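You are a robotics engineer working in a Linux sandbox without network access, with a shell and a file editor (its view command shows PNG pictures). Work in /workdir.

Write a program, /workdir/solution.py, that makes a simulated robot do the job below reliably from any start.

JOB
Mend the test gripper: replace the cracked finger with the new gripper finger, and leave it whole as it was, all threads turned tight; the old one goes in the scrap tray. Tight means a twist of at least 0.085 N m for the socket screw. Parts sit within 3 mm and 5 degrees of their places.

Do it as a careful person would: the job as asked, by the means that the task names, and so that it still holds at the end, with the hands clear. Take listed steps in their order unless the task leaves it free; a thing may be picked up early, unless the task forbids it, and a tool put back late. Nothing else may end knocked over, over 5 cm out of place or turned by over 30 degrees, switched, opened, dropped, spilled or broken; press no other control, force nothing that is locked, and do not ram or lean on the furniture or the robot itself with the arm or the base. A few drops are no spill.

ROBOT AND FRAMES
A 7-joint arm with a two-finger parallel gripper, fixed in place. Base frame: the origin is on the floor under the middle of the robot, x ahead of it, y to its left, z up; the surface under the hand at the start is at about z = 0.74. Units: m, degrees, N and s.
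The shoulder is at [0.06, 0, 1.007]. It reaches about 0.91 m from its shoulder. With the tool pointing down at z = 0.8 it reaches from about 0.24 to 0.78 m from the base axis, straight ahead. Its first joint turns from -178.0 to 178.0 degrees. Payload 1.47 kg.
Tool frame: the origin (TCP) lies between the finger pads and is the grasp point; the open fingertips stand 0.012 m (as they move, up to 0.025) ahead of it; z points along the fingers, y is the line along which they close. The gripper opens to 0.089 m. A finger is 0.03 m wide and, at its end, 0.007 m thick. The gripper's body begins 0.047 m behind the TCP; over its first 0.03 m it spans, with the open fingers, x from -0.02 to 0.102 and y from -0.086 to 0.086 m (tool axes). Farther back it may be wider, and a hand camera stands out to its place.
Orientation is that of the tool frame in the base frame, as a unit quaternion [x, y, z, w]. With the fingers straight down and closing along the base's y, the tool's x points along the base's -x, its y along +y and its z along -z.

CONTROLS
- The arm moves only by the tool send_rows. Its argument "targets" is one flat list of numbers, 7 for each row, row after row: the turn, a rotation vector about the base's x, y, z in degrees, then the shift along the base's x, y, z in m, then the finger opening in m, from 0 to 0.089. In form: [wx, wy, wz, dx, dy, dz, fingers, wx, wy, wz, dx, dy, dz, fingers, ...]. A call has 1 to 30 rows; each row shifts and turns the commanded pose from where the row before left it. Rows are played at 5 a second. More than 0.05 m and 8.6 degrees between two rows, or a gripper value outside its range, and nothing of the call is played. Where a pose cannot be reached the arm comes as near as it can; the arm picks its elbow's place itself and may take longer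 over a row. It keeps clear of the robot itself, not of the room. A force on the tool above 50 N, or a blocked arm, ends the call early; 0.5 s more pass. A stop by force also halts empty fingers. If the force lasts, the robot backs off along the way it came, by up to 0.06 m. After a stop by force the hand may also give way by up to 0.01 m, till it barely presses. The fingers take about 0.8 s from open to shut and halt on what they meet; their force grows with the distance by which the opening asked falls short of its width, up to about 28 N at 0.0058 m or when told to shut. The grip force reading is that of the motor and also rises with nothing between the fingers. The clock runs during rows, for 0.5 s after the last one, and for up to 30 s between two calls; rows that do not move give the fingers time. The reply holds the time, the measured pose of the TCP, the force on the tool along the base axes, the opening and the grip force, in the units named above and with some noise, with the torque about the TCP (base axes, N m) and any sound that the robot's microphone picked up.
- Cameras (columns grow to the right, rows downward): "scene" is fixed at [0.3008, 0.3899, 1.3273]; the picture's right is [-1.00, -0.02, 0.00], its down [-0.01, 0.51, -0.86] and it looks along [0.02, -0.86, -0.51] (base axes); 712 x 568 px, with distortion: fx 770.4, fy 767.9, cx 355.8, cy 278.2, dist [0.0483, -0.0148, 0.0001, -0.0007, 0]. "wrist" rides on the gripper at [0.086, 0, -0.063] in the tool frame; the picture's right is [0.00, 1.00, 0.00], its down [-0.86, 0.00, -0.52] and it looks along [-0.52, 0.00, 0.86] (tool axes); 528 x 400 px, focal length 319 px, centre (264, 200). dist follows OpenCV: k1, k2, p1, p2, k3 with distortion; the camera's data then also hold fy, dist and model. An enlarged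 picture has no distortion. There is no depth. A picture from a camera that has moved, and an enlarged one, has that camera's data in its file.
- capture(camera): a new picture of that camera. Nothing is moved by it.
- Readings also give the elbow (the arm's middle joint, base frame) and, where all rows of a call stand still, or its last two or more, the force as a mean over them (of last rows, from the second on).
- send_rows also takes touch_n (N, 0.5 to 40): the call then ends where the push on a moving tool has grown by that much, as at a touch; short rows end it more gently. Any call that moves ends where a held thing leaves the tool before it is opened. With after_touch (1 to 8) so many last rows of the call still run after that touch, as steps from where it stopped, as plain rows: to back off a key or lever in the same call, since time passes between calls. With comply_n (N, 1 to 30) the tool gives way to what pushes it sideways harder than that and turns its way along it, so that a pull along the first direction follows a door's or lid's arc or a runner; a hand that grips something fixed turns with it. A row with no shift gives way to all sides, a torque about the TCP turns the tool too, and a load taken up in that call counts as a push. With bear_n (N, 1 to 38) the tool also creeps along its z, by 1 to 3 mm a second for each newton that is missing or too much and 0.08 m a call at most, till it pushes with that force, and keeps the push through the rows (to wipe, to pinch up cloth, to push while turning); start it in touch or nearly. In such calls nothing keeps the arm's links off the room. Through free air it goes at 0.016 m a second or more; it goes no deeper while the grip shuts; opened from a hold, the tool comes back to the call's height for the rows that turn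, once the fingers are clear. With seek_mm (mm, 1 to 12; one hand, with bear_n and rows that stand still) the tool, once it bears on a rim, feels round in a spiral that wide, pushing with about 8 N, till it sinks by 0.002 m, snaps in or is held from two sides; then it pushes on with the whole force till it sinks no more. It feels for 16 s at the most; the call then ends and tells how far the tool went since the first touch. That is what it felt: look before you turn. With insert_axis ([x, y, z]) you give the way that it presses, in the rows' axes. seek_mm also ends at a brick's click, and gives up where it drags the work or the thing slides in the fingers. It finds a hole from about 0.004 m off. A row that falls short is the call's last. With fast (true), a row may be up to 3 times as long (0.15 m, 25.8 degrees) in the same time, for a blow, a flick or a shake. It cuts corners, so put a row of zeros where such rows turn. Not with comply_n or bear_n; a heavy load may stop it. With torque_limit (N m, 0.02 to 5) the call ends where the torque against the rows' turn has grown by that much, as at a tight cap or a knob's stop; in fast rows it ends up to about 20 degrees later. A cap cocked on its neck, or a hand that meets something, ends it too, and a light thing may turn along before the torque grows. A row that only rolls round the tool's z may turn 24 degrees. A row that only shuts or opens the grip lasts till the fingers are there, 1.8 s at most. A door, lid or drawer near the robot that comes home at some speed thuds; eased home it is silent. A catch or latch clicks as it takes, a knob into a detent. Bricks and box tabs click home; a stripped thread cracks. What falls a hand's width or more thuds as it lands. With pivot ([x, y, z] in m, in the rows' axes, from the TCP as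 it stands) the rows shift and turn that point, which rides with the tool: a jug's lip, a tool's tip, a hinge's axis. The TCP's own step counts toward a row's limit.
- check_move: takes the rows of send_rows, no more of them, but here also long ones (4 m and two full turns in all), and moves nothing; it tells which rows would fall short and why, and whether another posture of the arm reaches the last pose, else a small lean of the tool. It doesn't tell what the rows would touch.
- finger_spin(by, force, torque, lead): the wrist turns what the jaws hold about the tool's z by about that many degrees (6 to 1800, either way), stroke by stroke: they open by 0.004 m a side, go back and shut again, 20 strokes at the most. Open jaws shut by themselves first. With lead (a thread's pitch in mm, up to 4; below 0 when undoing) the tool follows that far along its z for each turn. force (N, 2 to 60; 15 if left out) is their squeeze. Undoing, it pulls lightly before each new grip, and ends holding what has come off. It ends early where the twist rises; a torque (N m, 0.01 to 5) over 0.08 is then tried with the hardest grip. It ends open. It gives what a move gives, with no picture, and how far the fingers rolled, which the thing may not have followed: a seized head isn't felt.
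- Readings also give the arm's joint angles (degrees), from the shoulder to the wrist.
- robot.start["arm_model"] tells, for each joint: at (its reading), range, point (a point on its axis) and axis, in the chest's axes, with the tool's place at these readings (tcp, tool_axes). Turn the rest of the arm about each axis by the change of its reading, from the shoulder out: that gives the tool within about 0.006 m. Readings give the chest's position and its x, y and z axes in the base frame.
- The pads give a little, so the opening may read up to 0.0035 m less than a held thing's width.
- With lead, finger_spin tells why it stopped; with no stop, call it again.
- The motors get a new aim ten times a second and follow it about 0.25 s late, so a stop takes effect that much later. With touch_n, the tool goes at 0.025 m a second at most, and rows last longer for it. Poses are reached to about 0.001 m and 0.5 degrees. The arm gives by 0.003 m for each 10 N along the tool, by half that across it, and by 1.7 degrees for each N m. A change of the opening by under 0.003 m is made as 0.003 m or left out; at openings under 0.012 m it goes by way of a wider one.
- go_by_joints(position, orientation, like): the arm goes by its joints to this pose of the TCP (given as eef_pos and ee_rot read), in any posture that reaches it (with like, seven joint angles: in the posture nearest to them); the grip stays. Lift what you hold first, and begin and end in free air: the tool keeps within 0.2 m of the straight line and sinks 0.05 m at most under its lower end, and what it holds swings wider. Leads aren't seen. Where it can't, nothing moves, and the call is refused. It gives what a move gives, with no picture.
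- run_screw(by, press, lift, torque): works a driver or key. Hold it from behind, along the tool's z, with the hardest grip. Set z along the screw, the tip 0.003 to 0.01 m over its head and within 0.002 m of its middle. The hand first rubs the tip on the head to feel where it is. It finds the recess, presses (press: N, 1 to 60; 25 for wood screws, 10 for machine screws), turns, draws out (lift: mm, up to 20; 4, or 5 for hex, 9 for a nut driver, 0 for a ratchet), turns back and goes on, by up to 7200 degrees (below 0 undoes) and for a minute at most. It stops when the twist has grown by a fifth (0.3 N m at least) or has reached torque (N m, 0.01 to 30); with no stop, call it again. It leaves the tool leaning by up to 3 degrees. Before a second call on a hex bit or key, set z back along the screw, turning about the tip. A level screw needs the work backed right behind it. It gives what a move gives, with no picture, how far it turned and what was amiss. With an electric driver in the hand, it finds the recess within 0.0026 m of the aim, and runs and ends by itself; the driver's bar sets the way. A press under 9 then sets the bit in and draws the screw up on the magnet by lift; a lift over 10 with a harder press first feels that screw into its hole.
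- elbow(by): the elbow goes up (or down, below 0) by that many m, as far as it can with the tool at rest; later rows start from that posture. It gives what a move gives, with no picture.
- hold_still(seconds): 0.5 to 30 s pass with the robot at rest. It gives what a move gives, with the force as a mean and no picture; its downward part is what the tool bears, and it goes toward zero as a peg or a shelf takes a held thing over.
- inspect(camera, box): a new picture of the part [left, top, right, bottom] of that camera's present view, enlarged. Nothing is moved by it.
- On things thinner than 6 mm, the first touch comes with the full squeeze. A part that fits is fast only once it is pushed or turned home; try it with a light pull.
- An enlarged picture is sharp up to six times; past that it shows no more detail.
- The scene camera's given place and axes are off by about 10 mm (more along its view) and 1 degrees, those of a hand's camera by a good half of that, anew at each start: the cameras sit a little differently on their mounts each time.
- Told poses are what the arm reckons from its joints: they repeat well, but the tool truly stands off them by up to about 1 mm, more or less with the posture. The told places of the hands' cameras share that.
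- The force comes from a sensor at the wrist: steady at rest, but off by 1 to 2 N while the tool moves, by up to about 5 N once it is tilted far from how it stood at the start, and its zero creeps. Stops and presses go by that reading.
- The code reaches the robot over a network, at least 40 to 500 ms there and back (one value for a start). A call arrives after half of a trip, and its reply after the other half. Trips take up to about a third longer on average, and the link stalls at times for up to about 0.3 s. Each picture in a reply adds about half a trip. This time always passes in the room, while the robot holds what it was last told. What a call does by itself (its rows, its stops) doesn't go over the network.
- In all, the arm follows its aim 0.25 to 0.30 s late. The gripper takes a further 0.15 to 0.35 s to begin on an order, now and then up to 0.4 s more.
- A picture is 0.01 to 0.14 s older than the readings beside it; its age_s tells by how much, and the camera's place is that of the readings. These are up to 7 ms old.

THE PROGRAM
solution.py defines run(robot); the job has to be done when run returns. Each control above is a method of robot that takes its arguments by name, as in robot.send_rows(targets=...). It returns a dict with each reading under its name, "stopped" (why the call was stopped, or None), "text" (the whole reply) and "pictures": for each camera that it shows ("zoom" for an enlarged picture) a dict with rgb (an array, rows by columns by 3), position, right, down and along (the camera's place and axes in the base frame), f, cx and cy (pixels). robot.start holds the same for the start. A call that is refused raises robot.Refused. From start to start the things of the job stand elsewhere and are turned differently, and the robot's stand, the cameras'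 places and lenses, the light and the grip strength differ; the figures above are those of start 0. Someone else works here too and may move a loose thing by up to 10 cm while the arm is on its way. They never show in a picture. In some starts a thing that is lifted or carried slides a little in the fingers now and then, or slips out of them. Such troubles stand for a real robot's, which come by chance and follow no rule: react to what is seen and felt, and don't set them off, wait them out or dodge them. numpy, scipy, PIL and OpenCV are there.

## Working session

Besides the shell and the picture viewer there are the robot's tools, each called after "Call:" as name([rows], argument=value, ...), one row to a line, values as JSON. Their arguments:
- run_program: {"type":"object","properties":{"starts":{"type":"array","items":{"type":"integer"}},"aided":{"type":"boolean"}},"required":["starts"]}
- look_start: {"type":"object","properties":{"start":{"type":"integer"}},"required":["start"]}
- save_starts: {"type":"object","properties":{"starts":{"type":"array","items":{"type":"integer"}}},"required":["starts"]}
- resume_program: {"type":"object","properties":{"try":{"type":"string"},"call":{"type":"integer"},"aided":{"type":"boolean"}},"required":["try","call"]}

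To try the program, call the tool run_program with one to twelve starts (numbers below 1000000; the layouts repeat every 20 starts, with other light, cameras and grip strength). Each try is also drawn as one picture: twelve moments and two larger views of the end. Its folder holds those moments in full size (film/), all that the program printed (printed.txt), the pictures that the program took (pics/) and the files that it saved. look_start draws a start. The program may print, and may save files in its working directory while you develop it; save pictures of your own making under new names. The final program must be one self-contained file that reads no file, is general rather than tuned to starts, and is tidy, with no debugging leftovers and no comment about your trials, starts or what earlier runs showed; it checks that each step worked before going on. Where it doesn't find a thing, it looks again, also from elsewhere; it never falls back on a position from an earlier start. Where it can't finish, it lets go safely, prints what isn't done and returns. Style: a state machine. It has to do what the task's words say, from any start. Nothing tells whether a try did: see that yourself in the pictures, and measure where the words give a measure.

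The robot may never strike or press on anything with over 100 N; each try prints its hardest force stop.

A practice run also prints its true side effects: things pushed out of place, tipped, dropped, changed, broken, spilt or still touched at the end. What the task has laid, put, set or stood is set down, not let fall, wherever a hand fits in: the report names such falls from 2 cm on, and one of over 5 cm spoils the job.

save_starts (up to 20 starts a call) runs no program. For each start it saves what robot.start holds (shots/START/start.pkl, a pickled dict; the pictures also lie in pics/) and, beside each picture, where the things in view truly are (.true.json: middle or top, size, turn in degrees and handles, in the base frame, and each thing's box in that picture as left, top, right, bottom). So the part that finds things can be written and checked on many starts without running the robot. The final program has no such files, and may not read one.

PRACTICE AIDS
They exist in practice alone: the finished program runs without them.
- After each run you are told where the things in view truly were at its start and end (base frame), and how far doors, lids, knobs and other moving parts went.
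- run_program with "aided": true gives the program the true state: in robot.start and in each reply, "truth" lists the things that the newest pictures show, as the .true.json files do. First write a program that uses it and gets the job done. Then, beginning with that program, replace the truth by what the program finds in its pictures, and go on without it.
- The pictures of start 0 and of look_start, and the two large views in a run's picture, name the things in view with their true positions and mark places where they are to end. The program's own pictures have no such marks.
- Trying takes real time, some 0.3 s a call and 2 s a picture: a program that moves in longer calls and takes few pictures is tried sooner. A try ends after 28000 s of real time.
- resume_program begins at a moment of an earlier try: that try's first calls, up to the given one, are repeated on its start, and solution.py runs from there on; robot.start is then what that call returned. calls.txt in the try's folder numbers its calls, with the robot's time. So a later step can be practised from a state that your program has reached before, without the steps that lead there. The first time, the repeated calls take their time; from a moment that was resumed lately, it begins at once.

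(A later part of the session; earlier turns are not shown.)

```bash
cd /workdir; cat src/a_head.py src/b_base.py src/c_cal.py src/d_fit.py
```

```text
"""Mends the test gripper: its cracked finger is swapped for the new one.

Both screws are undone with the hex key and moved over into the new finger, the cracked finger goes into the scrap
tray, the new one is laid in its channel, and the screws are turned tight. Lengths are in m, angles in degrees.
"""
from collections import Counter

import cv2
import numpy as np
from scipy.optimize import least_squares
from scipy.spatial import ConvexHull
from scipy.spatial.transform import Rotation

BENCH = 0.74            # height of the bench top
CHANNEL = 0.028         # floor of the finger's channel, over the bench
TANG = 0.010            # thickness of a finger where the screws go through it
HOLES = (-0.013, 0.013)  # where they do, along the finger
FINGER_WIDTH = 0.020
SCREW_LENGTH, HEAD, HEAD_WIDTH = 0.021, 0.006, 0.010
SOCKET = 0.0037         # how deep the key goes into a screw
PITCH = 0.001
THREAD = 1800           # a screw's turn from seated to free
KEY_LENGTH = 0.093      # from the tip to the middle of the handle
HANDLE_LENGTH, HANDLE_WIDTH = 0.056, 0.016
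KEY_REST = 0.006        # the tip's height when the key stands in its block
BLOCK_TOP, KEY_HOLE = 0.032, 0.026
TIGHT = 0.2             # N m, well above the twist that is asked for
OPEN, SHUT = 0.089, 0.0
FINGERTIP = 0.025       # ahead of the TCP, with the hand nearly shut
WRIST_LIMIT = 172


class Trouble(Exception):
    """A step did not go as planned."""


class Dropped(Trouble):
    """The thing in the hand is gone."""


# ---------------------------------------------------------------- geometry

UP = np.array([0.0, 0.0, 1.0])


def unit(v):
    return np.asarray(v, float) / np.linalg.norm(v)


def turn(axis, degrees):
    """Rotation matrix about an axis."""
    return Rotation.from_rotvec(unit(axis) * degrees, degrees=True).as_matrix()


def turn_between(start, end):
    """Rotation vector, in degrees, from one orientation to another."""
    return Rotation.from_matrix(end @ start.T).as_rotvec(degrees=True)


def heading(v):
    return float(np.degrees(np.arctan2(v[1], v[0])))


def wrap(degrees, period=360.0):
    return (degrees + period / 2) % period - period / 2


def tool_down(yaw, pitch=0.0):
    """Fingers down, tool x heading along yaw; a pitch above 0 swings the fingers towards that heading."""
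    return turn(UP, yaw) @ np.diag([1.0, -1.0, -1.0]) @ turn([0, 1, 0], pitch)


class Pose:
    """A place p and an orientation R; called with points of its own frame, it gives them in the outer one."""

    def __init__(self, p, R):
        self.p, self.R = np.array(p, float), np.array(R, float)

    @classmethod
    def flat(cls, p, yaw):
        return cls(p, turn(UP, yaw))

    def __call__(self, *points):
        return np.asarray(points if len(points) == 3 else points[0], float) @ self.R.T + self.p

    def __mul__(self, inner):
        return Pose(self(inner.p), self.R @ inner.R)

    def inverse(self):
        return Pose(-self.p @ self.R, self.R.T)

    def local(self, points):
        return (np.asarray(points, float) - self.p) @ self.R

    def shifted(self, by):
        return Pose(self.p + by, self.R)

    def nudged(self, six):
        """Turned (radians) and shifted in its own axes."""
        return self * Pose(six[3:6], Rotation.from_rotvec(six[:3]).as_matrix())

    @property
    def yaw(self):
        return heading(self.R[:, 0])


class View:
    """A picture with its camera."""

    def __init__(self, picture, mount_error=np.zeros(6)):
        self.rgb = np.ascontiguousarray(picture["rgb"]).astype(np.float32)
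        self.f = float(picture["f"])
        self.centre = np.array([picture["cx"], picture["cy"]], float)
        axes = np.column_stack([picture["right"], picture["down"], picture["along"]])
        self.told = Pose(picture["position"], Rotation.from_matrix(axes).as_matrix())
        self.pose = self.told.nudged(mount_error)
        self.hand = []

    def project(self, points):
        q = self.pose.local(points)
        return q[..., :2] / np.maximum(q[..., 2:], 1e-3) * self.f + self.centre

    def ray(self, pixels):
        q = (np.asarray(pixels, float) - self.centre) / self.f
        return np.concatenate([q, np.ones(q.shape[:-1] + (1,))], -1) @ self.pose.R.T

    def on_level(self, pixels, z):
        ray = self.ray(pixels)
        return self.pose.p + ray * (z - self.pose.p[2]) / ray[..., 2:]

    def shows(self, points):
        """Which points lie in the picture, and not behind the hand."""
        pixels = self.project(points)
        inside = np.all((pixels > 3) & (pixels < np.array(self.rgb.shape[1::-1]) - 4), axis=-1)
        for part in self.hand:
            inside &= ~part.hides(points, self.pose.p)
        return inside

    def sample(self, points, image=None):
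        return sample(self.rgb if image is None else image, self.project(points))


def sample(image, pixels):
    """Values of an image at a two-dimensional array of pixels."""
    pixels = pixels.astype(np.float32)
    return cv2.remap(image, pixels[..., 0], pixels[..., 1], cv2.INTER_LINEAR, borderMode=cv2.BORDER_CONSTANT)


def level_grid(frame, half, step):
    """Points on a frame's xy plane, laid out as a picture: columns along its x, rows along its y."""
    x, y = (np.arange(-round(h / step), round(h / step) + 1) * step for h in half)
    return frame(np.stack(np.broadcast_arrays(x[None, :], y[:, None], 0.0), -1))


def grey(rgb):
    return rgb @ np.float32([0.3, 0.5, 0.2])


def blur(image, sigma):
    return cv2.GaussianBlur(image, (0, 0), sigma)

# ---------------------------------------------------------------- the hand camera's mount

PATCH_STEP = 0.0003


def lettering_patch(view, frame, half):
    grid = level_grid(frame, half, PATCH_STEP)
    return blur(grey(view.sample(grid)), 1.5), grid


def fit_mount(views, guess):
    """Finds the hand camera's mounting error from several views of the lettering on the gripper's body.

    Gives the error, the lettering's frame and the worst misfit in m.
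    """
    error, frame = np.zeros(6), guess
    marks = np.array([[x, y, 0.0] for x in (-0.003, 0.003) for y in (-0.025, 0.025)])
    for _ in range(3):
        for view in views:
            view.pose = view.told.nudged(error)
        patch, grid = lettering_patch(views[0], frame, (0.022, 0.046))
        ink = cv2.boxFilter(np.clip(patch - blur(patch, 8), 0, None), -1, (26, 190))[110:-110, 40:-40]
        frame = Pose(grid[110:-110, 40:-40].reshape(-1, 3)[ink.argmax()], frame.R)
        template, _ = lettering_patch(views[0], frame, (0.008, 0.034))
        in_template = marks[:, :2] / PATCH_STEP + (np.array(template.shape[::-1]) - 1) / 2
        seen = []
        for view in views:
            patch, grid = lettering_patch(view, frame, (0.024, 0.050))
            corner = cv2.minMaxLoc(cv2.matchTemplate(patch, template, cv2.TM_CCOEFF_NORMED))[3]
            warp = np.float32([[1, 0, corner[0]], [0, 1, corner[1]]])
            try:
                likeness, warp = cv2.findTransformECC(template, patch, warp, cv2.MOTION_AFFINE, (3, 60, 1e-6), None, 1)
            except cv2.error:
                continue
            if likeness > 0.8:
                found = (in_template @ warp[:, :2].T + warp[:, 2]) * PATCH_STEP
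                seen.append((view, view.project(grid[0, 0] + found @ frame.R[:, :2].T)))

        def misfit(x):
            spots = []
            for view, pixels in seen:
                view.pose = view.told.nudged(x[:6])
                spots.append(view.on_level(pixels, x[6])[:, :2])
            spread = np.array(spots) - np.mean(spots, 0)
            return np.r_[spread.ravel(), 0.3 * (x[6] - guess.p[2]), 0.003 * x[:6]] * 1000

        solved = least_squares(misfit, np.r_[error, frame.p[2]], x_scale=1e-3)
        error = solved.x[:6]
        frame = Pose([*frame.p[:2], solved.x[6]], frame.R)
    worst = np.abs(misfit(solved.x)[:-7]).max() / 1000 if len(seen) >= len(views) - 1 else 1.0
    return error, frame, worst

# ---------------------------------------------------------------- fitting shapes to pictures

def box(x, y, z):
    return np.array([[a, b, c] for a in x for b in y for c in z], float)


def prism(radius, z, sides=24, at=(0.0, 0.0), start=0.0):
    angles = np.radians(start + np.arange(sides) * 360.0 / sides)
    return np.array([[at[0] + radius * np.cos(a), at[1] + radius * np.sin(a), c] for c in z for a in angles])


def rounded_box(half, radius, z):
    angles = np.radians([0, 45, 90])
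    corner = np.array([[np.cos(a) * np.cos(b), np.sin(a) * np.cos(b), np.sin(b)] for a in angles for b in angles])
    corner = np.array(half) - radius + radius * corner
    return np.concatenate([corner * signs for signs in box((-1, 1), (-1, 1), (-1, 1))]) + [0, 0, z]


def cue(rgb, look):
    """A measure that is high on things of that look; steel mirrors what is near, so any change counts for it."""
    r, g, b = np.moveaxis(np.log(rgb + 12), -1, 0)
    if look == "steel":
        return np.stack([2 * (r - g), b - g, (r + g + b) / 6], -1)
    return {"red": r - g, "blue": b - r, "dark": -(r + g + b) / 3}[look]


class Part:
    """A convex piece of a thing. Its outline is looked for if it has a look; unless flat, it hides what is behind."""

    def __init__(self, look, corners):
        self.look, self.corners = look, np.array(corners, float)
        self.walls = None
        if np.linalg.matrix_rank(self.corners - self.corners[0], 1e-6) == 3:
            self.walls = np.unique(ConvexHull(self.corners).equations.round(6), axis=0)

    def hides(self, points, eye):
        start = points @ self.walls[:, :3].T + self.walls[:, 3] + 0.0002
        rate = (eye - points) @ self.walls[:, :3].T
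        crossing = -start / np.where(np.abs(rate) < 1e-9, 1e-9, rate)
        return np.where(rate <= -1e-9, crossing, 0).max(1) < np.where(rate > -1e-9, crossing, 1).min(1)


def outline(view, pose, parts, spacing=4.0):
    """Points along a shape's outline in a view: for each part its look, its points and their outward normals."""
    eye, found = pose.local(view.pose.p), []
    for part in parts:
        if part.look is None:
            continue
        pixels = view.project(pose(part.corners)).astype(np.float32)
        order = cv2.convexHull(pixels, returnPoints=False).ravel()
        corners, sides = part.corners[order], np.roll(pixels[order], -1, 0) - pixels[order]
        lengths = np.linalg.norm(sides, axis=1) + 1e-6
        ends = np.cumsum(lengths)
        along = np.arange(spacing / 2, ends[-1], max(spacing, ends[-1] / 250))
        i = np.searchsorted(ends, along)
        share = (1 - (ends[i] - along) / lengths[i])[:, None]
        points = corners[i] * (1 - share) + np.roll(corners, -1, 0)[i] * share
        normals = np.column_stack([sides[i, 1], -sides[i, 0]]) / lengths[i, None]
        keep = view.shows(pose(points))
        for other in parts:
            if other is not part and other.walls is not None and len(points):
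                keep &= ~other.hides(points, eye)
        if keep.any():
            found.append((part.look, points[keep], normals[keep]))
    return found


def find_edges(view, look, pixels, normals, reach):
    """Looks for an edge along each normal; gives how far out it lies (pixels) and how strong it is."""
    offsets = np.arange(-round(2 * reach) - 6, round(2 * reach) + 7) / 2
    tangents = normals[:, ::-1] * [1, -1]
    profile = sum(sample(view.rgb, (pixels + t * tangents)[:, None] + offsets[:, None] * normals[:, None])
                  for t in (-2, -1, 0, 1, 2)) / 5
    measure = cue(profile, look)
    drop = (measure[:, :-6] + measure[:, 1:-5] - measure[:, 5:-1] - measure[:, 6:]) / 2
    drop = np.linalg.norm(drop, axis=-1) if drop.ndim == 3 else drop
    offsets = offsets[3:-3]
    summit = (drop >= np.roll(drop, 1, 1)) & (drop >= np.roll(drop, -1, 1)) & (np.abs(offsets) <= reach)
    best = (drop * summit * np.exp(-0.5 * (offsets / reach) ** 2)).argmax(1)
    rows = np.arange(len(best))
    steep = np.linalg.norm(profile[:, 5:-1] - profile[:, 1:-5], axis=-1) * (np.abs(offsets - offsets[best, None]) < 2)
    steep = np.clip(steep - 0.6 * steep.max(1, keepdims=True), 0, None) + 1e-9
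    return steep @ offsets / steep.sum(1), (drop * summit)[rows, best]


def fit_shape(views, parts, place, count, reach, prior=None):
    """Moves a shape onto the edges that the views show.

    place(x) gives its pose for `count` numbers that start at 0, and prior(x) may add misfits in m. The edges are
    looked for within `reach` (m) at first. Gives the pose and the share of the outline that lies on edges.
    """
    x = np.zeros(count)
    spans = [reach, reach]
    while spans[-1] > 0.0008:
        spans.append(spans[-1] * 0.6)
    for span in spans:
        pose, seen = place(x), []
        for view in views:
            for look, points, normals in outline(view, pose, parts):
                pixel = np.median(view.pose.local(pose(points))[:, 2]) / view.f
                at = view.project(pose(points))
                out, strength = find_edges(view, look, at, normals, max(2.0, span / pixel))
                weight = np.clip(strength / 0.08 - 0.3, 0, 1)
                seen.append((view, points, normals, (at * normals).sum(1) + out, weight, pixel))
        if not seen:
            return pose, 0.0

        def misfit(x):
            pose = place(x)
            return np.concatenate([((view.project(pose(points)) * normals).sum(1) - edge) * pixel
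                                   for view, points, normals, edge, _, pixel in seen])

        def slopes(function):
            return np.column_stack([(function(x + d) - function(x)) / 1e-5 for d in np.eye(count) * 1e-5])

        weight = np.concatenate([s[4] for s in seen])
        off, slope = misfit(x), slopes(misfit)
        extra, extra_slope = (prior(x), slopes(prior)) if prior else (np.zeros(0), np.zeros((0, count)))
        change = np.zeros(count)
        for _ in range(6):
            w = weight / (1 + ((off + slope @ change) / (span / 4)) ** 2)
            normal = slope.T @ (slope * w[:, None]) + extra_slope.T @ extra_slope + 1e-5 * np.eye(count)
            change = -np.linalg.solve(normal, slope.T @ (w * off) + extra_slope.T @ extra)
        x = x + change
    limit = np.concatenate([np.full(len(s[1]), max(0.0004, 1.2 * s[5])) for s in seen])
    return place(x), float(np.mean((np.abs(misfit(x)) < limit) & (weight > 0.3)))
```

```bash
cd /workdir; cat src/e_shapes.py src/f_find.py src/g_arm.py
```

```text
# ---------------------------------------------------------------- the things' shapes

def key_shape():
    """The T-handled key: origin at its tip, z up the shaft, x along the handle."""
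    shaft = np.r_[prism(0.00289, (0.0006, KEY_LENGTH), 6, start=30), prism(0.0023, [0], 6, start=30)]
    neck = np.r_[prism(0.007, [KEY_LENGTH - 0.008], 12), prism(0.0045, [KEY_LENGTH - 0.021], 12)]
    handle = rounded_box((HANDLE_LENGTH / 2, HANDLE_WIDTH / 2, 0.009), 0.004, KEY_LENGTH)
    return [Part("red", handle), Part("dark", shaft), Part(None, neck)]


def screw_shape(x=0.0, z=0.0):
    """A screw, head and shank: its tip stands at (x, 0, z)."""
    top = z + SCREW_LENGTH
    shank = np.r_[prism(0.003, (z + 0.0006, top - HEAD), at=(x, 0)), prism(0.0024, [z], at=(x, 0))]
    return [Part("dark", prism(HEAD_WIDTH / 2, (top - HEAD, top), at=(x, 0))), Part("steel", shank)]


def finger_shape(pad_look, screws=()):
    """A gripper finger: origin on its foot between the holes, x towards the tang's end, the pad on the +y side."""
    plan = [(-0.027, -0.0098), (-0.040, -0.0098), (-0.0993, 0.0045), (-0.0993, 0.0098), (-0.027, 0.0098)]
    parts = [Part(None, box((-0.027, 0.025), (-0.01, 0.01), (0, TANG))),
             Part(None, [(x, y, z) for x, y in plan for z in (0, 0.02)]),
             Part("steel", box((-0.027, 0.0248), (-0.0098, 0.0098), [TANG])),
             Part("steel", [(x, y, 0.02) for x, y in plan]),
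             Part(pad_look, box((-0.098, -0.060), (0.0098, 0.0148), (0.001, 0.019)))]
    for x in HOLES:
        parts += screw_shape(x) if x in screws else [Part("dark", prism(0.0034, [TANG], at=(x, 0)))]
    return parts


def block_shape():
    """The key's block: origin on the bench under its middle, x towards the key's hole."""
    holes = [Part("dark", prism(0.0035, [BLOCK_TOP], at=(x, 0))) for x in (KEY_HOLE, -0.010, -0.036)]
    return [Part("steel", box((-0.052, 0.052), (-0.024, 0.024), [BLOCK_TOP]))] + holes


def hand_shape(gap):
    """The robot's hand in the tool frame, as boxes: three for each finger, then the body and the camera."""
    tip, boxes = np.interp(gap, [0.035, 0.05, 0.07, OPEN], [FINGERTIP, 0.0235, 0.019, 0.012]), []
    for side in (-1, 1):
        boxes += [box((-0.0155, 0.0155), side * (gap / 2 + np.array([0, 0.007])), (tip - 0.045, tip)),
                  box((-0.013, 0.013), side * (gap / 2 + np.array([0.005, 0.016])), (tip - 0.06, tip - 0.012)),
                  box((-0.016, 0.016), side * np.array([gap / 2, max(0.06, gap / 2 + 0.042)]), (-0.07, tip - 0.05))]
    return boxes + [box((-0.026, 0.026), (-0.052, 0.052), (-0.14, -0.047)),
                    box((0.03, 0.104), (-0.02, 0.02), (-0.1, -0.047)),
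                    box((-0.06, 0.04), (-0.045, 0.045), (-0.14, -0.085))]


def ringed(colour, half, gap, z):
    """Marks for a rectangle of one colour with none of it round about."""
    (x, y), near, far = half, gap, gap + 0.01
    sides = [((-x - far, -x - near), (-y, y)), ((x + near, x + far), (-y, y)),
             ((-x, x), (-y - far, -y - near)), ((-x, x), (y + near, y + far))]
    return [(colour, 3, (-x, x), (-y, y), z)] + [(colour, -0.5, xs, ys, z) for xs, ys in sides]


# The test gripper's frame: origin on the bench between the screws, x towards its black body.
FIXTURE_MARKS = [("bench", -2, (-0.104, 0.132), (-0.044, 0.112), 0.006),
                 ("bench", 0.7, (-0.135, -0.112), (-0.044, 0.112), 0.0),
                 ("bench", 0.7, (-0.104, 0.132), (0.120, 0.145), 0.0),
                 ("bench", 0.7, (-0.104, 0.132), (-0.075, -0.052), 0.0),
                 ("dark", 1.5, (0.032, 0.073), (-0.019, 0.087), 0.052),
                 ("dark", 1, (-0.060, 0.030), (0.061, 0.077), 0.048),
                 ("dark", -0.5, (0.089, 0.103), (0.0, 0.068), 0.066),
                 ("blue", 0.5, (-0.097, -0.062), (0.054, 0.060), 0.048),
                 ("red", 1, (-0.090, 0.048), (0.160, 0.248), 0.015)]
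FINGER_MARKS = [("blue", 2, (-0.097, -0.061), (0.010, 0.015), 0.018),
                ("bench", -1, (-0.026, 0.024), (-0.008, 0.008), 0.010),
                ("bench", -1, (-0.065, -0.028), (-0.004, 0.008), 0.020),
                ("bench", 0.5, (-0.100, 0.025), (-0.026, -0.014), 0.010),
                ("bench", 0.5, (-0.055, 0.025), (0.014, 0.026), 0.010),
                ("bench", 0.3, (0.029, 0.040), (-0.010, 0.010), 0.010)]

# The room that things take, as (x range, y range, height over the bench).
FIXTURE_ROOM = [((-0.106, 0.134), (-0.046, 0.114), 0.010), ((0.030, 0.075), (-0.021, 0.089), 0.052),
                ((0.075, 0.125), (-0.002, 0.070), 0.067), ((-0.100, 0.030), (-0.020, 0.082), 0.049)]
LEAFLET_ROOM = [((0.16 + 0.03 * i, 0.4), (-0.3, 0.3), 0.06 + 0.065 * i) for i in range(4)]
FINGER_ROOM = [((-0.1, 0.025), (-0.010, 0.015), 0.021)]

# ---------------------------------------------------------------- searching pictures for things

def colour_maps(view):
    """For each kind of colour, a picture from -1 (not that colour) to 1; 0 where the hand is in the way."""
    r, g, b = np.moveaxis(np.log(blur(view.rgb, 0.8) + 12), -1, 0)
    greenness = g - (r + b) / 2
    bench = (greenness > 0.08) & (greenness < 0.2) & (g >= np.median(g) - 0.3)
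    if bench.sum() < 500:
        bench = greenness >= np.percentile(greenness, 95)
    warm, cool, light = (m - np.median(m[bench]) for m in (r - g, b - g, g))
    maps = {"bench": np.minimum((0.065 - np.abs(warm)) / 0.025, (0.2 - np.abs(cool)) / 0.05),
            "red": (warm - 0.5) / 0.1,
            "blue": (b - r - 0.35) / 0.15,
            "dark": (-light - 0.3) / 0.15,
            "cream": np.minimum.reduce([(warm - 0.08) / 0.03, (0.35 - warm) / 0.05, (light + 0.3) / 0.15])}
    seen = np.ones(g.shape, np.uint8)
    for part in view.hand:
        corners = part.corners[view.pose.local(part.corners)[:, 2] > 0.01]
        if len(corners) > 2:
            cv2.fillConvexPoly(seen, cv2.convexHull(np.int32(view.project(corners))), 0)
    seen = cv2.erode(seen, np.ones((9, 9), np.uint8))
    return {name: np.float32(np.clip(m, -1, 1) * seen) for name, m in maps.items()}


def find_pattern(views, marks, around, half, step, yaws, allowed=None):
    """Searches level places within `half` of a point for a pattern; gives its frame on the bench and a score up to 1.

    Each mark is (colour, weight, x range, y range, height over the bench). allowed(points) may rule places out.
    """
    size = int(max(np.hypot(x, y) for _, _, xs, ys, _ in marks for x in xs for y in ys) / step) + 2
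    grid = level_grid(Pose([around[0], around[1], BENCH], np.eye(3)), [half + size * step] * 2, step)
    maps, layers = [colour_maps(view) for view in views], {}
    for colour, z in {(mark[0], mark[4]) for mark in marks}:
        layer = sum(view.sample(grid + z * UP, blur(m[colour], 0.3 * step * view.f / (view.pose.p[2] - BENCH)))
                    for view, m in zip(views, maps))
        layers[colour, z] = np.clip(layer, -1, 1)
    places = grid[size:-size, size:-size]
    barred = ~allowed(places) if allowed else np.zeros(places.shape[:2], bool)
    best = (-1.0, Pose.flat(places[0, 0], 0))
    for yaw in yaws:
        kernels = {key: np.zeros((2 * size + 1,) * 2, np.float32) for key in layers}
        for colour, weight, xs, ys, z in marks:
            corners = (box(xs, ys, [0])[[0, 1, 3, 2]] @ turn(UP, yaw).T)[:, :2] / step + size
            area = cv2.fillConvexPoly(np.zeros_like(kernels[colour, z]), np.int32(corners * 16), 1.0, shift=4)
            kernels[colour, z] += weight * area / area.sum()
        score = sum(cv2.matchTemplate(layers[key], kernels[key], cv2.TM_CCORR) for key in layers)
        score = np.where(barred, -1, blur(score, 1.0) / sum(abs(mark[1]) for mark in marks))
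        if score.max() > best[0]:
            best = (float(score.max()), Pose.flat(places.reshape(-1, 3)[score.argmax()], yaw))
    return best[1], best[0]


def search(views, marks, around, half, step, period=360, allowed=None):
    """find_pattern over all headings, and then more finely near the best."""
    rough, _ = find_pattern(views, marks, around, half, step, np.arange(0, period, 10), allowed)
    return find_pattern(views, marks, rough.p, 2 * step, step / 3, rough.yaw + np.arange(-8, 9, 2))

# ---------------------------------------------------------------- the arm and its camera

class Arm:
    """Moves the tool. Raises when a move ends in a way that was not asked for."""

    def __init__(self, robot):
        self.robot, start, model = robot, robot.start, robot.start["arm_model"]
        chest = Pose(start["chest position"], np.transpose(start["chest axes"]))
        self.joints = list(zip(chest(np.array(model["point"])), np.array(model["axis"]) @ chest.R.T, model["at"]))
        self.limits = np.transpose(model["range"])
        self.home = chest * Pose(model["tcp"], Rotation.from_matrix(np.transpose(model["tool_axes"])).as_matrix())
        self.opening = min(OPEN, start["finger_gap"])
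        self.held_width = None
        self.note(start)

    def note(self, reply, aim=None):
        """Takes in a reply. Rows start from the commanded pose, so that is kept track of beside the measured one."""
        self.pose = Pose(reply["eef_pos"], Rotation.from_quat(reply["ee_rot"]).as_matrix())
        self.force, self.torque = np.array(reply["ft_force"]), np.array(reply["wrist_torque"])
        self.gap, self.wrist = reply["finger_gap"], reply["joint angles"][6]
        if aim is None or np.linalg.norm(aim.p - self.pose.p) > 0.0015:
            self.aim = self.pose
        else:
            halfway = Rotation.from_rotvec(turn_between(aim.R, self.pose.R) / 2, degrees=True).as_matrix()
            self.aim = Pose((aim.p + self.pose.p) / 2, halfway @ aim.R)

    def play(self, steps, **options):
        """Plays steps of (turn, shift); tells whether a stop that was asked for ended them."""
        targets = [float(value) for spin, shift in steps for value in (*spin, *shift, self.opening)]
        reply, aim = self.robot.send_rows(targets=targets, **options), self.aim
        for spin, shift in steps:
            aim = Pose(aim.p + shift, Rotation.from_rotvec(spin, degrees=True).as_matrix() @ aim.R)
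        stop = reply["stopped"] or ""
        self.note(reply, None if stop or "bear_n" in options else aim)
        if self.held_width and ("left the tool" in stop or self.gap < self.held_width - 0.0035):
            raise Dropped("it slipped out of the fingers")
        if "out of reach" in reply["text"]:
            raise Trouble("a pose was out of reach")
        if stop and "asked" not in stop:
            raise Trouble(stop)
        return bool(stop)

    def bearing(self, point):
        return heading(np.asarray(point) - self.joints[0][0])

    def path(self, start, goal, step):
        """Poses along a straight line, one for each row; the wrist turns the way that keeps it in its range."""
        before, after = self.bearing(start.p), self.bearing(goal.p)
        swing = wrap(after - before) - wrap(after - goal.yaw) + wrap(before - start.yaw)
        lean = turn(UP, -start.yaw) @ start.R
        tilt = turn_between(lean, turn(UP, -goal.yaw) @ goal.R)
        rows = max(np.linalg.norm(goal.p - start.p) / step, np.hypot(swing, np.linalg.norm(tilt)) / 7.5, 1)
        return [Pose(start.p + share * (goal.p - start.p), turn(UP, start.yaw + share * swing)
                     @ Rotation.from_rotvec(share * tilt, degrees=True).as_matrix() @ lean)
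                for share in np.linspace(0, 1, int(np.ceil(rows)) + 1)]

    def move(self, goal, step=0.04, touch=None):
        """Goes straight to a pose; with touch (N), tells whether it met something on the way."""
        poses = self.path(self.aim, goal, step)
        steps = [(turn_between(a.R, b.R), b.p - a.p) for a, b in zip(poses, poses[1:])]
        options = {"touch_n": touch} if touch else {}
        return any(self.play(steps[i:i + 30], **options) for i in range(0, len(steps), 30))

    def shift(self, by, step=0.02, touch=None):
        return self.move(self.aim.shifted(by), step, touch)

    def settle(self, goal):
        """Goes to a pose nearby as exactly as the joints' steps allow."""
        self.move(goal, 0.02)
        for _ in range(3):
            miss = (goal.p - self.pose.p) * [1, 1, 0]
            if np.linalg.norm(miss) < 0.0005:
                break
            self.shift(0.8 * miss)

    def twist(self, degrees, per_row, **options):
        """Turns about the vertical, anticlockwise from above; rows over 8 degrees need an upright tool."""
        rows = int(np.ceil(abs(degrees) / per_row)) or 1
        axis = UP if per_row <= 8 else -self.aim.R[:, 2]
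        return self.play([(axis * degrees / rows, np.zeros(3))] * rows, **options)

    def wrist_room(self, sense):
        """How far the wrist can still turn, anticlockwise (+1) or clockwise (-1)."""
        return WRIST_LIMIT + sense * self.wrist

    def grip(self, width):
        """Shuts the hand; tells whether it then holds something of that width."""
        self.opening = SHUT
        self.play([(np.zeros(3), np.zeros(3))])
        self.held_width = width if -0.003 < self.gap - width < 0.002 else None
        return self.held_width is not None

    def open(self, opening):
        self.opening, self.held_width = opening, None
        if abs(self.gap - opening) > 0.003:
            self.play([(np.zeros(3), np.zeros(3))])

    def unwind(self, goal):
        """Goes to a pose by the joints, ending with the elbow up and the forearm untwisted."""
        bearing = self.bearing(goal.p)
        like = [bearing, 0.0, 0.0, 105.0, 0.0, 75.0, wrap(bearing - goal.yaw)]
        self.note(self.robot.go_by_joints(position=goal.p.tolist(), like=like,
                                          orientation=Rotation.from_matrix(goal.R).as_quat().tolist()))

    def posture(self, goal):
        """Joint angles that reach a pose with the elbow up, or None."""
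        bearing = self.bearing(goal.p)
        angles = np.array([bearing, 10, 0, 115, 0, 55, wrap(bearing - goal.yaw)])
        ease = np.array([1, 1, 0.1, 1, 1, 1, 1])
        for _ in range(25):
            link, axes = Pose(np.zeros(3), np.eye(3)), []
            for (point, axis, zero), angle in zip(self.joints, angles):
                axes.append((link(point), link.R @ axis))
                swing = turn(axis, angle - zero)
                link = link * Pose(point - swing @ point, swing)
            tool = link * self.home
            miss = np.r_[goal.p - tool.p, 0.3 * np.radians(turn_between(tool.R, goal.R))]
            if np.linalg.norm(miss) < 0.0005:
                return angles
            slopes = np.column_stack([np.r_[np.cross(axis, tool.p - point), 0.3 * axis] for point, axis in axes]) * ease
            change = np.degrees(slopes.T @ np.linalg.solve(slopes @ slopes.T + 1e-4 * np.eye(6), miss)) * ease
            angles = np.clip(angles + change * min(1, 25 / np.abs(change).max()), *self.limits)
        return None

    def reaches(self, *goals):
        """Whether the poses can be taken with some reach to spare and the wrist well away from lying straight."""
        for goal in goals:
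            angles = self.posture(goal.shifted(turn(UP, self.bearing(goal.p)) @ [0.006, 0, 0]))
            if angles is None or angles[5] < 10 or abs(angles[4]) > 75 or abs(angles[6]) > WRIST_LIMIT - 3:
                return False
        return True


class Eye:
    """The hand's camera."""

    def __init__(self, robot, arm):
        self.robot, self.arm = robot, arm
        self.whole = View(robot.start["pictures"]["wrist"])
        self.mount = arm.pose.inverse() * self.whole.told
        self.error = np.zeros(6)

    def look(self, at=None, width=None):
        """A new view: the whole picture, or an enlarged one that spans `width` at a point."""
        if at is None:
            picture = self.robot.capture(camera="wrist")["pictures"]["wrist"]
        else:
            self.whole.pose = (self.arm.pose * self.mount).nudged(self.error)
            full = np.array(self.whole.rgb.shape[1::-1])
            size = full * np.clip(width / self.whole.pose.local(at)[2] * self.whole.f / full[0], 1 / 6, 0.95)
            corner = np.clip(self.whole.project(at) - size / 2, 0, full - size)
            frame = [int(value) for value in (*corner, *(corner + size))]
            picture = self.robot.inspect(camera="wrist", box=frame)["pictures"]["zoom"]
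        view = View(picture, self.error)
        view.tool = self.arm.pose
        view.hand = [Part(None, view.tool(corners)) for corners in hand_shape(self.arm.gap)[:6]]
        return view
```

```bash
cd /workdir; cat dev/ex10.py; echo ------; cat dev/exs.py; echo -----; cat dev/exlib.py
```

```text
def hold_key(a,J,tipat,yaw,**k):
    T=Pose.flat(np.array(tipat)+[0,0,KL],yaw)*J.inverse(); return a.move(T.p,T.R,**k)
def keyyaw(a,J): return (a.pose*J).yaw
def gauge(a,F,J,n):
    y=F.yaw
    hold_key(a,J,F(0,0,0.80),y,step=0.025); J,C,q=key_in_hand(a,n,J); tip=J(0,0,-KL)
    hold_key(a,J,F(0,0,0.788),y); a.move(a.aim.p-[0,0,0.018],step=0.003,touch_n=3)
    c,t=a.pose(C),a.pose(tip); t2=a.pose.local(c+(t-c)*(0.778-c[2])/(t-c)[2])
    print(n,'tip',np.round(tip*1000,1),np.round(t2*1000,1),'lean',np.round(np.degrees(J.R[:2,2]),1),round(q,2))
    a.move(a.pose.p+[0,0,0.014])
    return Pose(J.p+t2-tip,J.R)
def scr(robot,S):
    sc=min(robot.T['socket screw'],key=lambda t:np.linalg.norm(np.array(t['centre'])-S)); return f"y{sc['yaw']:.0f}z{sc['centre'][2]*1000-700:.0f}t{sc['tilt']}"
def engage(a,robot,F,J,S,sign):
    tip=J(0,0,-KL); y=F.yaw; out=''
    for i,off in enumerate(((0,0),(0,0),(1,0),(-1,0),(0,1),(0,-1))):
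        T=S+F.R@[off[0]*0.0008,off[1]*0.0008,0]
        hold_key(a,J,T+[0,0,0.003],y+20*i); e=np.round((a.pose(tip)-S)@F.R*1000,1)
        piv=[float(x) for x in a.pose.R@tip]
        a.rows([[0]*7]*3,bear_n=4); d0=(S-a.pose(tip))[2]
        a.rows([[0,0,sign*7,0,0,0,0]]*10+[[0]*7]*2,bear_n=4,pivot=piv); d=(S-a.pose(tip))[2]
        out+=f" {e[:2]} d{d0*1000:.1f}>{d*1000:.1f} {scr(robot,S)}"
        if d>0.0028: print(' in',out,a.last['ft_force']); return True
        a.move(a.pose.p+[0,0,0.006])
    print(' NOT in',out); return False
def spin(a,robot,S,sign,total):
    ra=radial(S); zg=S[2]-0.004+KL; done=0; out=''
    first=True
    while True:
        left=170-sign*wrap(a.pose.yaw-ra)
        if not first:
            a.roll(-sign*left,bear_n=3,torque_limit=0.12 if sign<0 else 0.3); done+=340-(170-sign*wrap(a.pose.yaw-ra))+20
            out+=f" {scr(robot,S)}F{np.round(a.last['ft_force']).astype(int).tolist()}".replace(', ',',')
            if a.last['stopped']:
                out+=' STOP'; tq=[a.last['wrist_torque'][2]]
                while abs(tq[-1])<0.2 and abs(wrap(a.pose.yaw-ra))<170 and len(tq)<12: a.roll(-sign*4); tq.append(a.last['wrist_torque'][2])
                out+=str(tq)
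                if abs(tq[-1])>=0.2: a.roll(sign*6); break
            if done>=total: break
        y=a.pose.yaw; z=a.pose.p[2]
        a.gap=0.089; a.rows([[0,0,0,0,0,0,0.089]]); k=robot.T['hex key'][0]; t1=k['tilt']
        if first:
            a.move([*S[:2],zg],tool_down(y)); back=340-left+(left-340)%180-20 if False else None
        cur=sign*wrap(a.pose.yaw-ra)
        tgt=cur-180*np.floor((cur+20+170.5)/180)+20
        a.roll(sign*(cur-tgt)); a.move([*S[:2],zg+sign*done/360000],tool_down(ra+sign*tgt)); k=robot.T['hex key'][0]; t2=k['tilt']
        if first: done=cur-tgt-340+ (170-cur)*0 if False else -(tgt+170)
        a.grip(0); k=robot.T['hex key'][0]; out+=f" |{t1},{t2},{k['tilt']} g{a.last['finger_gap']*1000:.1f}"
        first=False
        if a.last['finger_gap']<0.012: print(out,'LOST'); return None
    print(out,round(done))
    tipw=S+[0,0,-0.004+sign*min(done/360000,0.005)]
    G=Pose(a.pose.local(tipw)-[0,0,KL],FLIP.R); J,C,q=key_in_hand(a,f'ke{robot.k}',G)
    print(' end',np.round(J.p*1000,1),np.round(J(0,0,-KL)*1000,1),np.round(np.degrees(J.R[:2,2]),1),robot.T['hex key'][0]['tilt'])
    a.move(a.pose.p+[0,0,0.014],step=0.005); print(' out',a.last['ft_force'],scr(robot,S),robot.T['hex key'][0]['tilt'])
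    a.roll(wrap(a.pose.yaw-ra)); return J
def run(robot):
    robot=Logged(robot); a,F=startup(robot); uy=F.yaw
    J=fetch_key(a,robot,uy); put(a,F(-0.01,-0.06,0.805),J(0,0,-KL),uy,step=0.025)
    for i,(u,sign) in enumerate(((-0.013,1),(0.013,1),(-0.013,-1),(0.013,-1))):
        robot.tag=f's{i}'; J=gauge(a,F,J,f'g{i}'); S=F(u,0,0.784 if sign>0 else 0.789)
        if not engage(a,robot,F,J,S,sign): return
        J=spin(a,robot,S,sign,1950 if sign>0 else 2600)
        if J is None: return
    robot.tag='return'; return_key(a,robot,F,J)
------
KL=0.093; FLIP=Pose([0,0,0],np.diag([1,-1,-1.]))
def radial(p): return heading(np.array(p[:2])-[0.06,0])
def put(a,target,local,yaw,pitch=0,**k):
    R=tool_down(yaw,pitch); p=target-R@np.array(local,float)
    d=wrap(yaw-radial(p))-wrap(a.pose.yaw-radial(a.pose.p))
    if abs(d)>150: a.move((p+a.pose.p)/2,tool_down(a.pose.yaw+d/2),**k)
    return a.move(p,R,**k)
def startup(robot):
    a=XArm(robot); F=true_fixture(robot.T); uy=F.yaw
    a.move(F(-0.05,0,1.08)); a.jump(F(-0.03,0,1.08),uy)
    a.move(F(-0.02,-0.04,1.05),tool_down(uy,28)); a.shot('survey')
    L=F(0.052,0.034,0.792); V=[]; Z=[]; ra=radial(L)
    for i,(loc,dy,pit) in enumerate([((0.04,0,0.12),0,10),((0.0,0,0.11),85,25),((0,0,0.10),85,0),((0.0,0,0.05),0,0),((0.0,0,0.09),-85,0),((0.04,0.02,0.11),-85,25)]):
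        put(a,L,loc,ra+dy,pit); V.append(a.shot(f'cal{i}'))
    a.cal,Lf,worst=fit_mount(V,Pose(L,F.R))
    print('cal',np.round(a.cal*1000,1),'z',round(Lf.p[2],4),'worst',round(worst*1000,2))
    C=F(0,0,0.784)
    for i,dy in enumerate((-90,0)):
        put(a,C,(0.02,0,0.08),uy+dy); Z.append(a.shot(f'scr{i}',C,0.06))
    heads=screw_shape((-0.013,0))[:1]+screw_shape((0.013,0))[:1]; G=Pose(C,F.R)
    G,q=fit_shape(Z,heads,lambda x:G.nudged([0,0,x[0],x[1],x[2],x[3]]),4,0.003)
    print('heads',np.round(F.local(G.p)*1000,2),round(G.yaw-uy,2),round(q,2))
    a.ztop=G.p[2]
    return a,Pose(G.p*[1,1,0],F.R)
def key_in_hand(a,name,I):
    W=[a.shot(name),a.shot(name+'z',a.pose(I(0,0,-KL+0.006)),0.05)]; G=a.pose*I
    Q,q=fit_shape(W,key_shape(),G.nudged,6,0.006,lambda x:np.array([x[0]*0.3,x[2]*0.1,x[4]*1]))
    return a.pose.inverse()*Q,a.pose.local(W[0].pose.p),q
def fetch_key(a,robot,uy,n=''):
    k=robot.T['hex key'][0]; ky=uy+wrap(k['yaw']+90-uy,180); K=np.array(k['handles'][0]); V=[]
    a.move(a.pose.p*[1,1,0]+[0,0,0.91],gap=0.045)
    for i,(loc,dy,pit) in enumerate([((0,0,0.07),55,0),((0,0,0.06),0,0)]):
        put(a,K,loc,ky+dy,pit); k=robot.T['hex key'][0]; K=np.array(k['handles'][0]); V.append(a.shot(f'kz{i}{n}',K-[0,0,0.03],0.13))
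    ky=uy+wrap(k['yaw']+90-uy,180)
    P,q=fit_shape(V,key_shape(0.06),Pose.flat(K,ky).nudged,6,0.004); G=P*FLIP
    a.move(G(0,0,-0.03),G.R); a.move(G.p,step=0.015); a.grip(0); I=a.pose.inverse()*P; a.hole=P(0,0,-0.067); a.ky=ky
    a.move(G.p+[0,0,0.03],step=0.012); a.move(G.p+[0,0,0.06],tool_down(ky))
    return I
def return_key(a,robot,F,J):
    a.move(a.pose.p+[0,0,0.025]); put(a,F(-0.03,-0.075,0.805),J(0,0,-KL),F.yaw,step=0.025); J,C,q=key_in_hand(a,'k8',J); tip=J(0,0,-KL)
    put(a,a.hole*[1,1,0]+[0,0,0.80],tip,a.ky,step=0.025); put(a,a.hole*[1,1,0]+[0,0,0.777],tip,a.ky)
    a.move(a.aim.p-[0,0,0.035],step=0.005,touch_n=4); z=a.pose(tip)[2]
    if z>0.76: a.rows([[0,0,0,0,0,0,0]]*2,bear_n=6,seek_mm=3); a.move(a.pose.p-[0,0,0.03],step=0.005,touch_n=4)
    print('return',round(z,4),round(a.pose(tip)[2],4)); a.grip(0.04); a.move(a.pose.p+[0,0,0.06])
def drive(a,robot,F,J,C,u,sign,top,n,strokes=6):
    S=F(u,0,top); tip=J(0,0,-KL); ra=radial(S); y0=ra-sign*155; tp=lambda:np.round((a.pose(tip)-S)@F.R*1000,1)
    put(a,S+[0,0,0.015],tip,ra,step=0.025); a.roll(sign*155); put(a,S+F.R@[0,0.0025,0.005],tip,y0)
    a.move(a.aim.p-[0,0,0.014],step=0.002,touch_n=3); zt=a.pose.p[2]-top; t2=C+(tip-C)*(zt-C[2])/(tip-C)[2]; print('touch',np.round(tip*1000,1),np.round(t2*1000,1))
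    if sign>0: tip=t2
    put(a,S*[1,1,0]+[0,0,a.pose(tip)[2]+0.002],tip,y0); out=''
    for s in range(strokes):
        robot.tag=f'{n}s{s}'; d=(S-a.aim(tip))*[1,1,0]; z=a.aim.R[:,2]; y=a.pose.yaw; t=a.last['t']
        a.rows([[0,0,0,*d,0],[0,0,0,0,0,0,0]]+[[*(-sign*z*310/13),0,0,0,0]]*13,bear_n=4,torque_limit=0.25 if sign>0 else 0.1)
        sc=min(robot.T['socket screw'],key=lambda t:np.linalg.norm(np.array(t['centre'])-S))
        out+=f" [{tp()[2]} T{a.last['wrist_torque'][2]} y{sc['yaw']:.0f} z{sc['centre'][2]*1000:.0f} t{sc['tilt']}]"
        if a.last['stopped']: out+=' STOP '+a.last['stopped'][:60]; break
        if s==strokes-1: break
        a.rows([[0,0,0,0,0,0.0065,0],[0,0,0,0,0,0,0]]+[[*(sign*z*310/13),0,0,0,0]]*13)
    print(n,out,round(a.last['t']-t,1)); a.shot(n,S,0.05)
    if sign<0 and a.last['stopped']:
        tq=[a.last['wrist_torque'][2]]
        for i in range(6):
            if abs(tq[-1])>0.3 or abs(wrap(a.pose.yaw-ra))>165: break
            a.roll(4); tq.append(a.last['wrist_torque'][2])
        print('tq',tq,[l for l in a.last['text'].split('\n') if 'heard' in l]); a.roll(-8)
    a.move(a.pose.p+[0,0,0.012]); a.roll(wrap(a.pose.yaw-ra))
    return Pose(J.p+tip-J(0,0,-KL),J.R)
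def true_finger(robot,name='gripper finger'):
    t=robot.T[name][0]; P=Pose.flat([*t['centre'][:2],0.74],t['yaw']+90); return Pose(P(0.037,-0.003,0),P.R)
def see_finger(a,robot,n,parts):
    P=true_finger(robot); v=a.shot(n,P(-0.03,0,0.01),0.17); P=true_finger(robot)
    return fit_shape([v],parts,lambda x:P.nudged([0,0,x[0],x[1],x[2],0]),3,0.003)
-----
import pickle, json, time
class Logged:
    def __init__(s,robot):
        s._r=robot; s.start=robot.start; s.Refused=robot.Refused; s.f=open('log.jsonl','w'); s.tag=''; s.k=0; s.T={}; s.see(robot.start)
    def see(s,r):
        T={}
        for t in r.get('truth',[]) or []: T.setdefault(t['name'],[]).append(t)
        s.T.update(T)
    def __getattr__(s,name):
        fn=getattr(s._r,name)
        def call(**k):
            r=fn(**k); s.k+=1; s.see(r)
            d={a:b for a,b in r.items() if a not in('pictures',)}
            s.f.write(json.dumps({'n':s.k,'tag':s.tag,'call':name,'args':k,'reply':d},default=lambda x:np.asarray(x).tolist())+'\n'); s.f.flush()
            return r
        return call
class XArm:
    def __init__(s,robot):
        s.r=robot; s.gap=float(min(0.089,robot.start['finger_gap'])); s.take(robot.start,True); s.cal=np.zeros(6); s.mount=None
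    def take(s,r,reset=False):
        s.last=r; s.pose=Pose(r['eef_pos'],Rotation.from_quat(r['ee_rot']).as_matrix())
        if reset or r['stopped'] or np.linalg.norm(s.aim.p-s.pose.p)>0.003: s.aim=s.pose
        else: s.aim=Pose((s.aim.p+s.pose.p)/2,Rotation.from_rotvec(turn_between(s.aim.R,s.pose.R)/2,degrees=True).as_matrix()@s.aim.R)
        return r
    def rows(s,rows,**k):
        r=s.r.send_rows(targets=[float(v) for x in rows for v in x],**k)
        for x in rows: s.aim=Pose(s.aim.p+x[3:6],Rotation.from_rotvec(x[:3],degrees=True).as_matrix()@s.aim.R)
        return s.take(r,any(o in k for o in('bear_n','comply_n','pivot')))
    def move(s,p=None,R=None,gap=None,step=0.04,turn=8.0,**k):
        p=s.aim.p if p is None else np.array(p,float); R=s.aim.R if R is None else R
        if gap is not None: s.gap=gap
        d=p-s.aim.p; w=turn_between(s.aim.R,R)
        n=int(max(1,np.ceil(np.linalg.norm(d)/step),np.ceil(np.linalg.norm(w)/turn)))
        rows=[[*(w/n),*(d/n),s.gap]]*n
        for i in range(0,n,30):
            s.rows(rows[i:i+30],**k)
            if s.last['stopped']: break
        return s.last
    def grip(s,gap): s.gap=gap; return s.rows([[0,0,0,0,0,0,gap]])
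    def roll(s,deg,per=24,dz=0,**k):
        n=int(np.ceil(abs(deg)/per)); z=s.aim.R[:,2]
        return s.rows([[*(z*deg/n),0,0,dz/n,s.gap]]*n,**k)
    def jump(s,p,yaw,pitch=0):
        q1=np.degrees(np.arctan2(p[1],p[0]-0.06))
        s.take(s.r.go_by_joints(position=[float(x) for x in p],orientation=[float(x) for x in Rotation.from_matrix(tool_down(yaw,pitch)).as_quat()],like=[float(q1),0.0,0.0,105.0,0.0,75.0,float(wrap(q1-yaw))]),True)
    def shot(s,name,at=None,size=None,cam='wrist'):
        if at is None: r=s.r.capture(camera=cam)
        else:
            v=View(s.r.start['pictures'][cam],s.cal if cam=='wrist' else np.zeros(6))
            if cam=='wrist':
                st=s.r.start; v.pose=s.pose*Pose(st['eef_pos'],Rotation.from_quat(st['ee_rot']).as_matrix()).inverse()*v.pose
            H,W=v.rgb.shape[:2]; c=v.project(at); w=np.clip(size/v.pose.local(at)[2]*v.f,W/6,W); h=w*H/W
            l=np.clip(c[0]-w/2,0,W-w); t=np.clip(c[1]-h/2,0,H-h)
            r=s.r.inspect(camera=cam,box=[int(l),int(t),int(l+w),int(t+h)])
        p=list(r['pictures'].values())[0]
        pickle.dump({'pictures':r['pictures'],'truth':r.get('truth'),'tool':(s.pose.p,s.pose.R),'gap':s.last['finger_gap'],'cal':s.cal},open(name+'.pkl','wb'))
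        return View(p,s.cal if cam=='wrist' else np.zeros(6))
def true_fixture(T):
    cf=T['cracked finger'][0]; yaw=cf['yaw']+90; f=Pose.flat([*cf['centre'][:2],0],yaw)
    return Pose.flat(f(0.037,-0.003,0),yaw)
```

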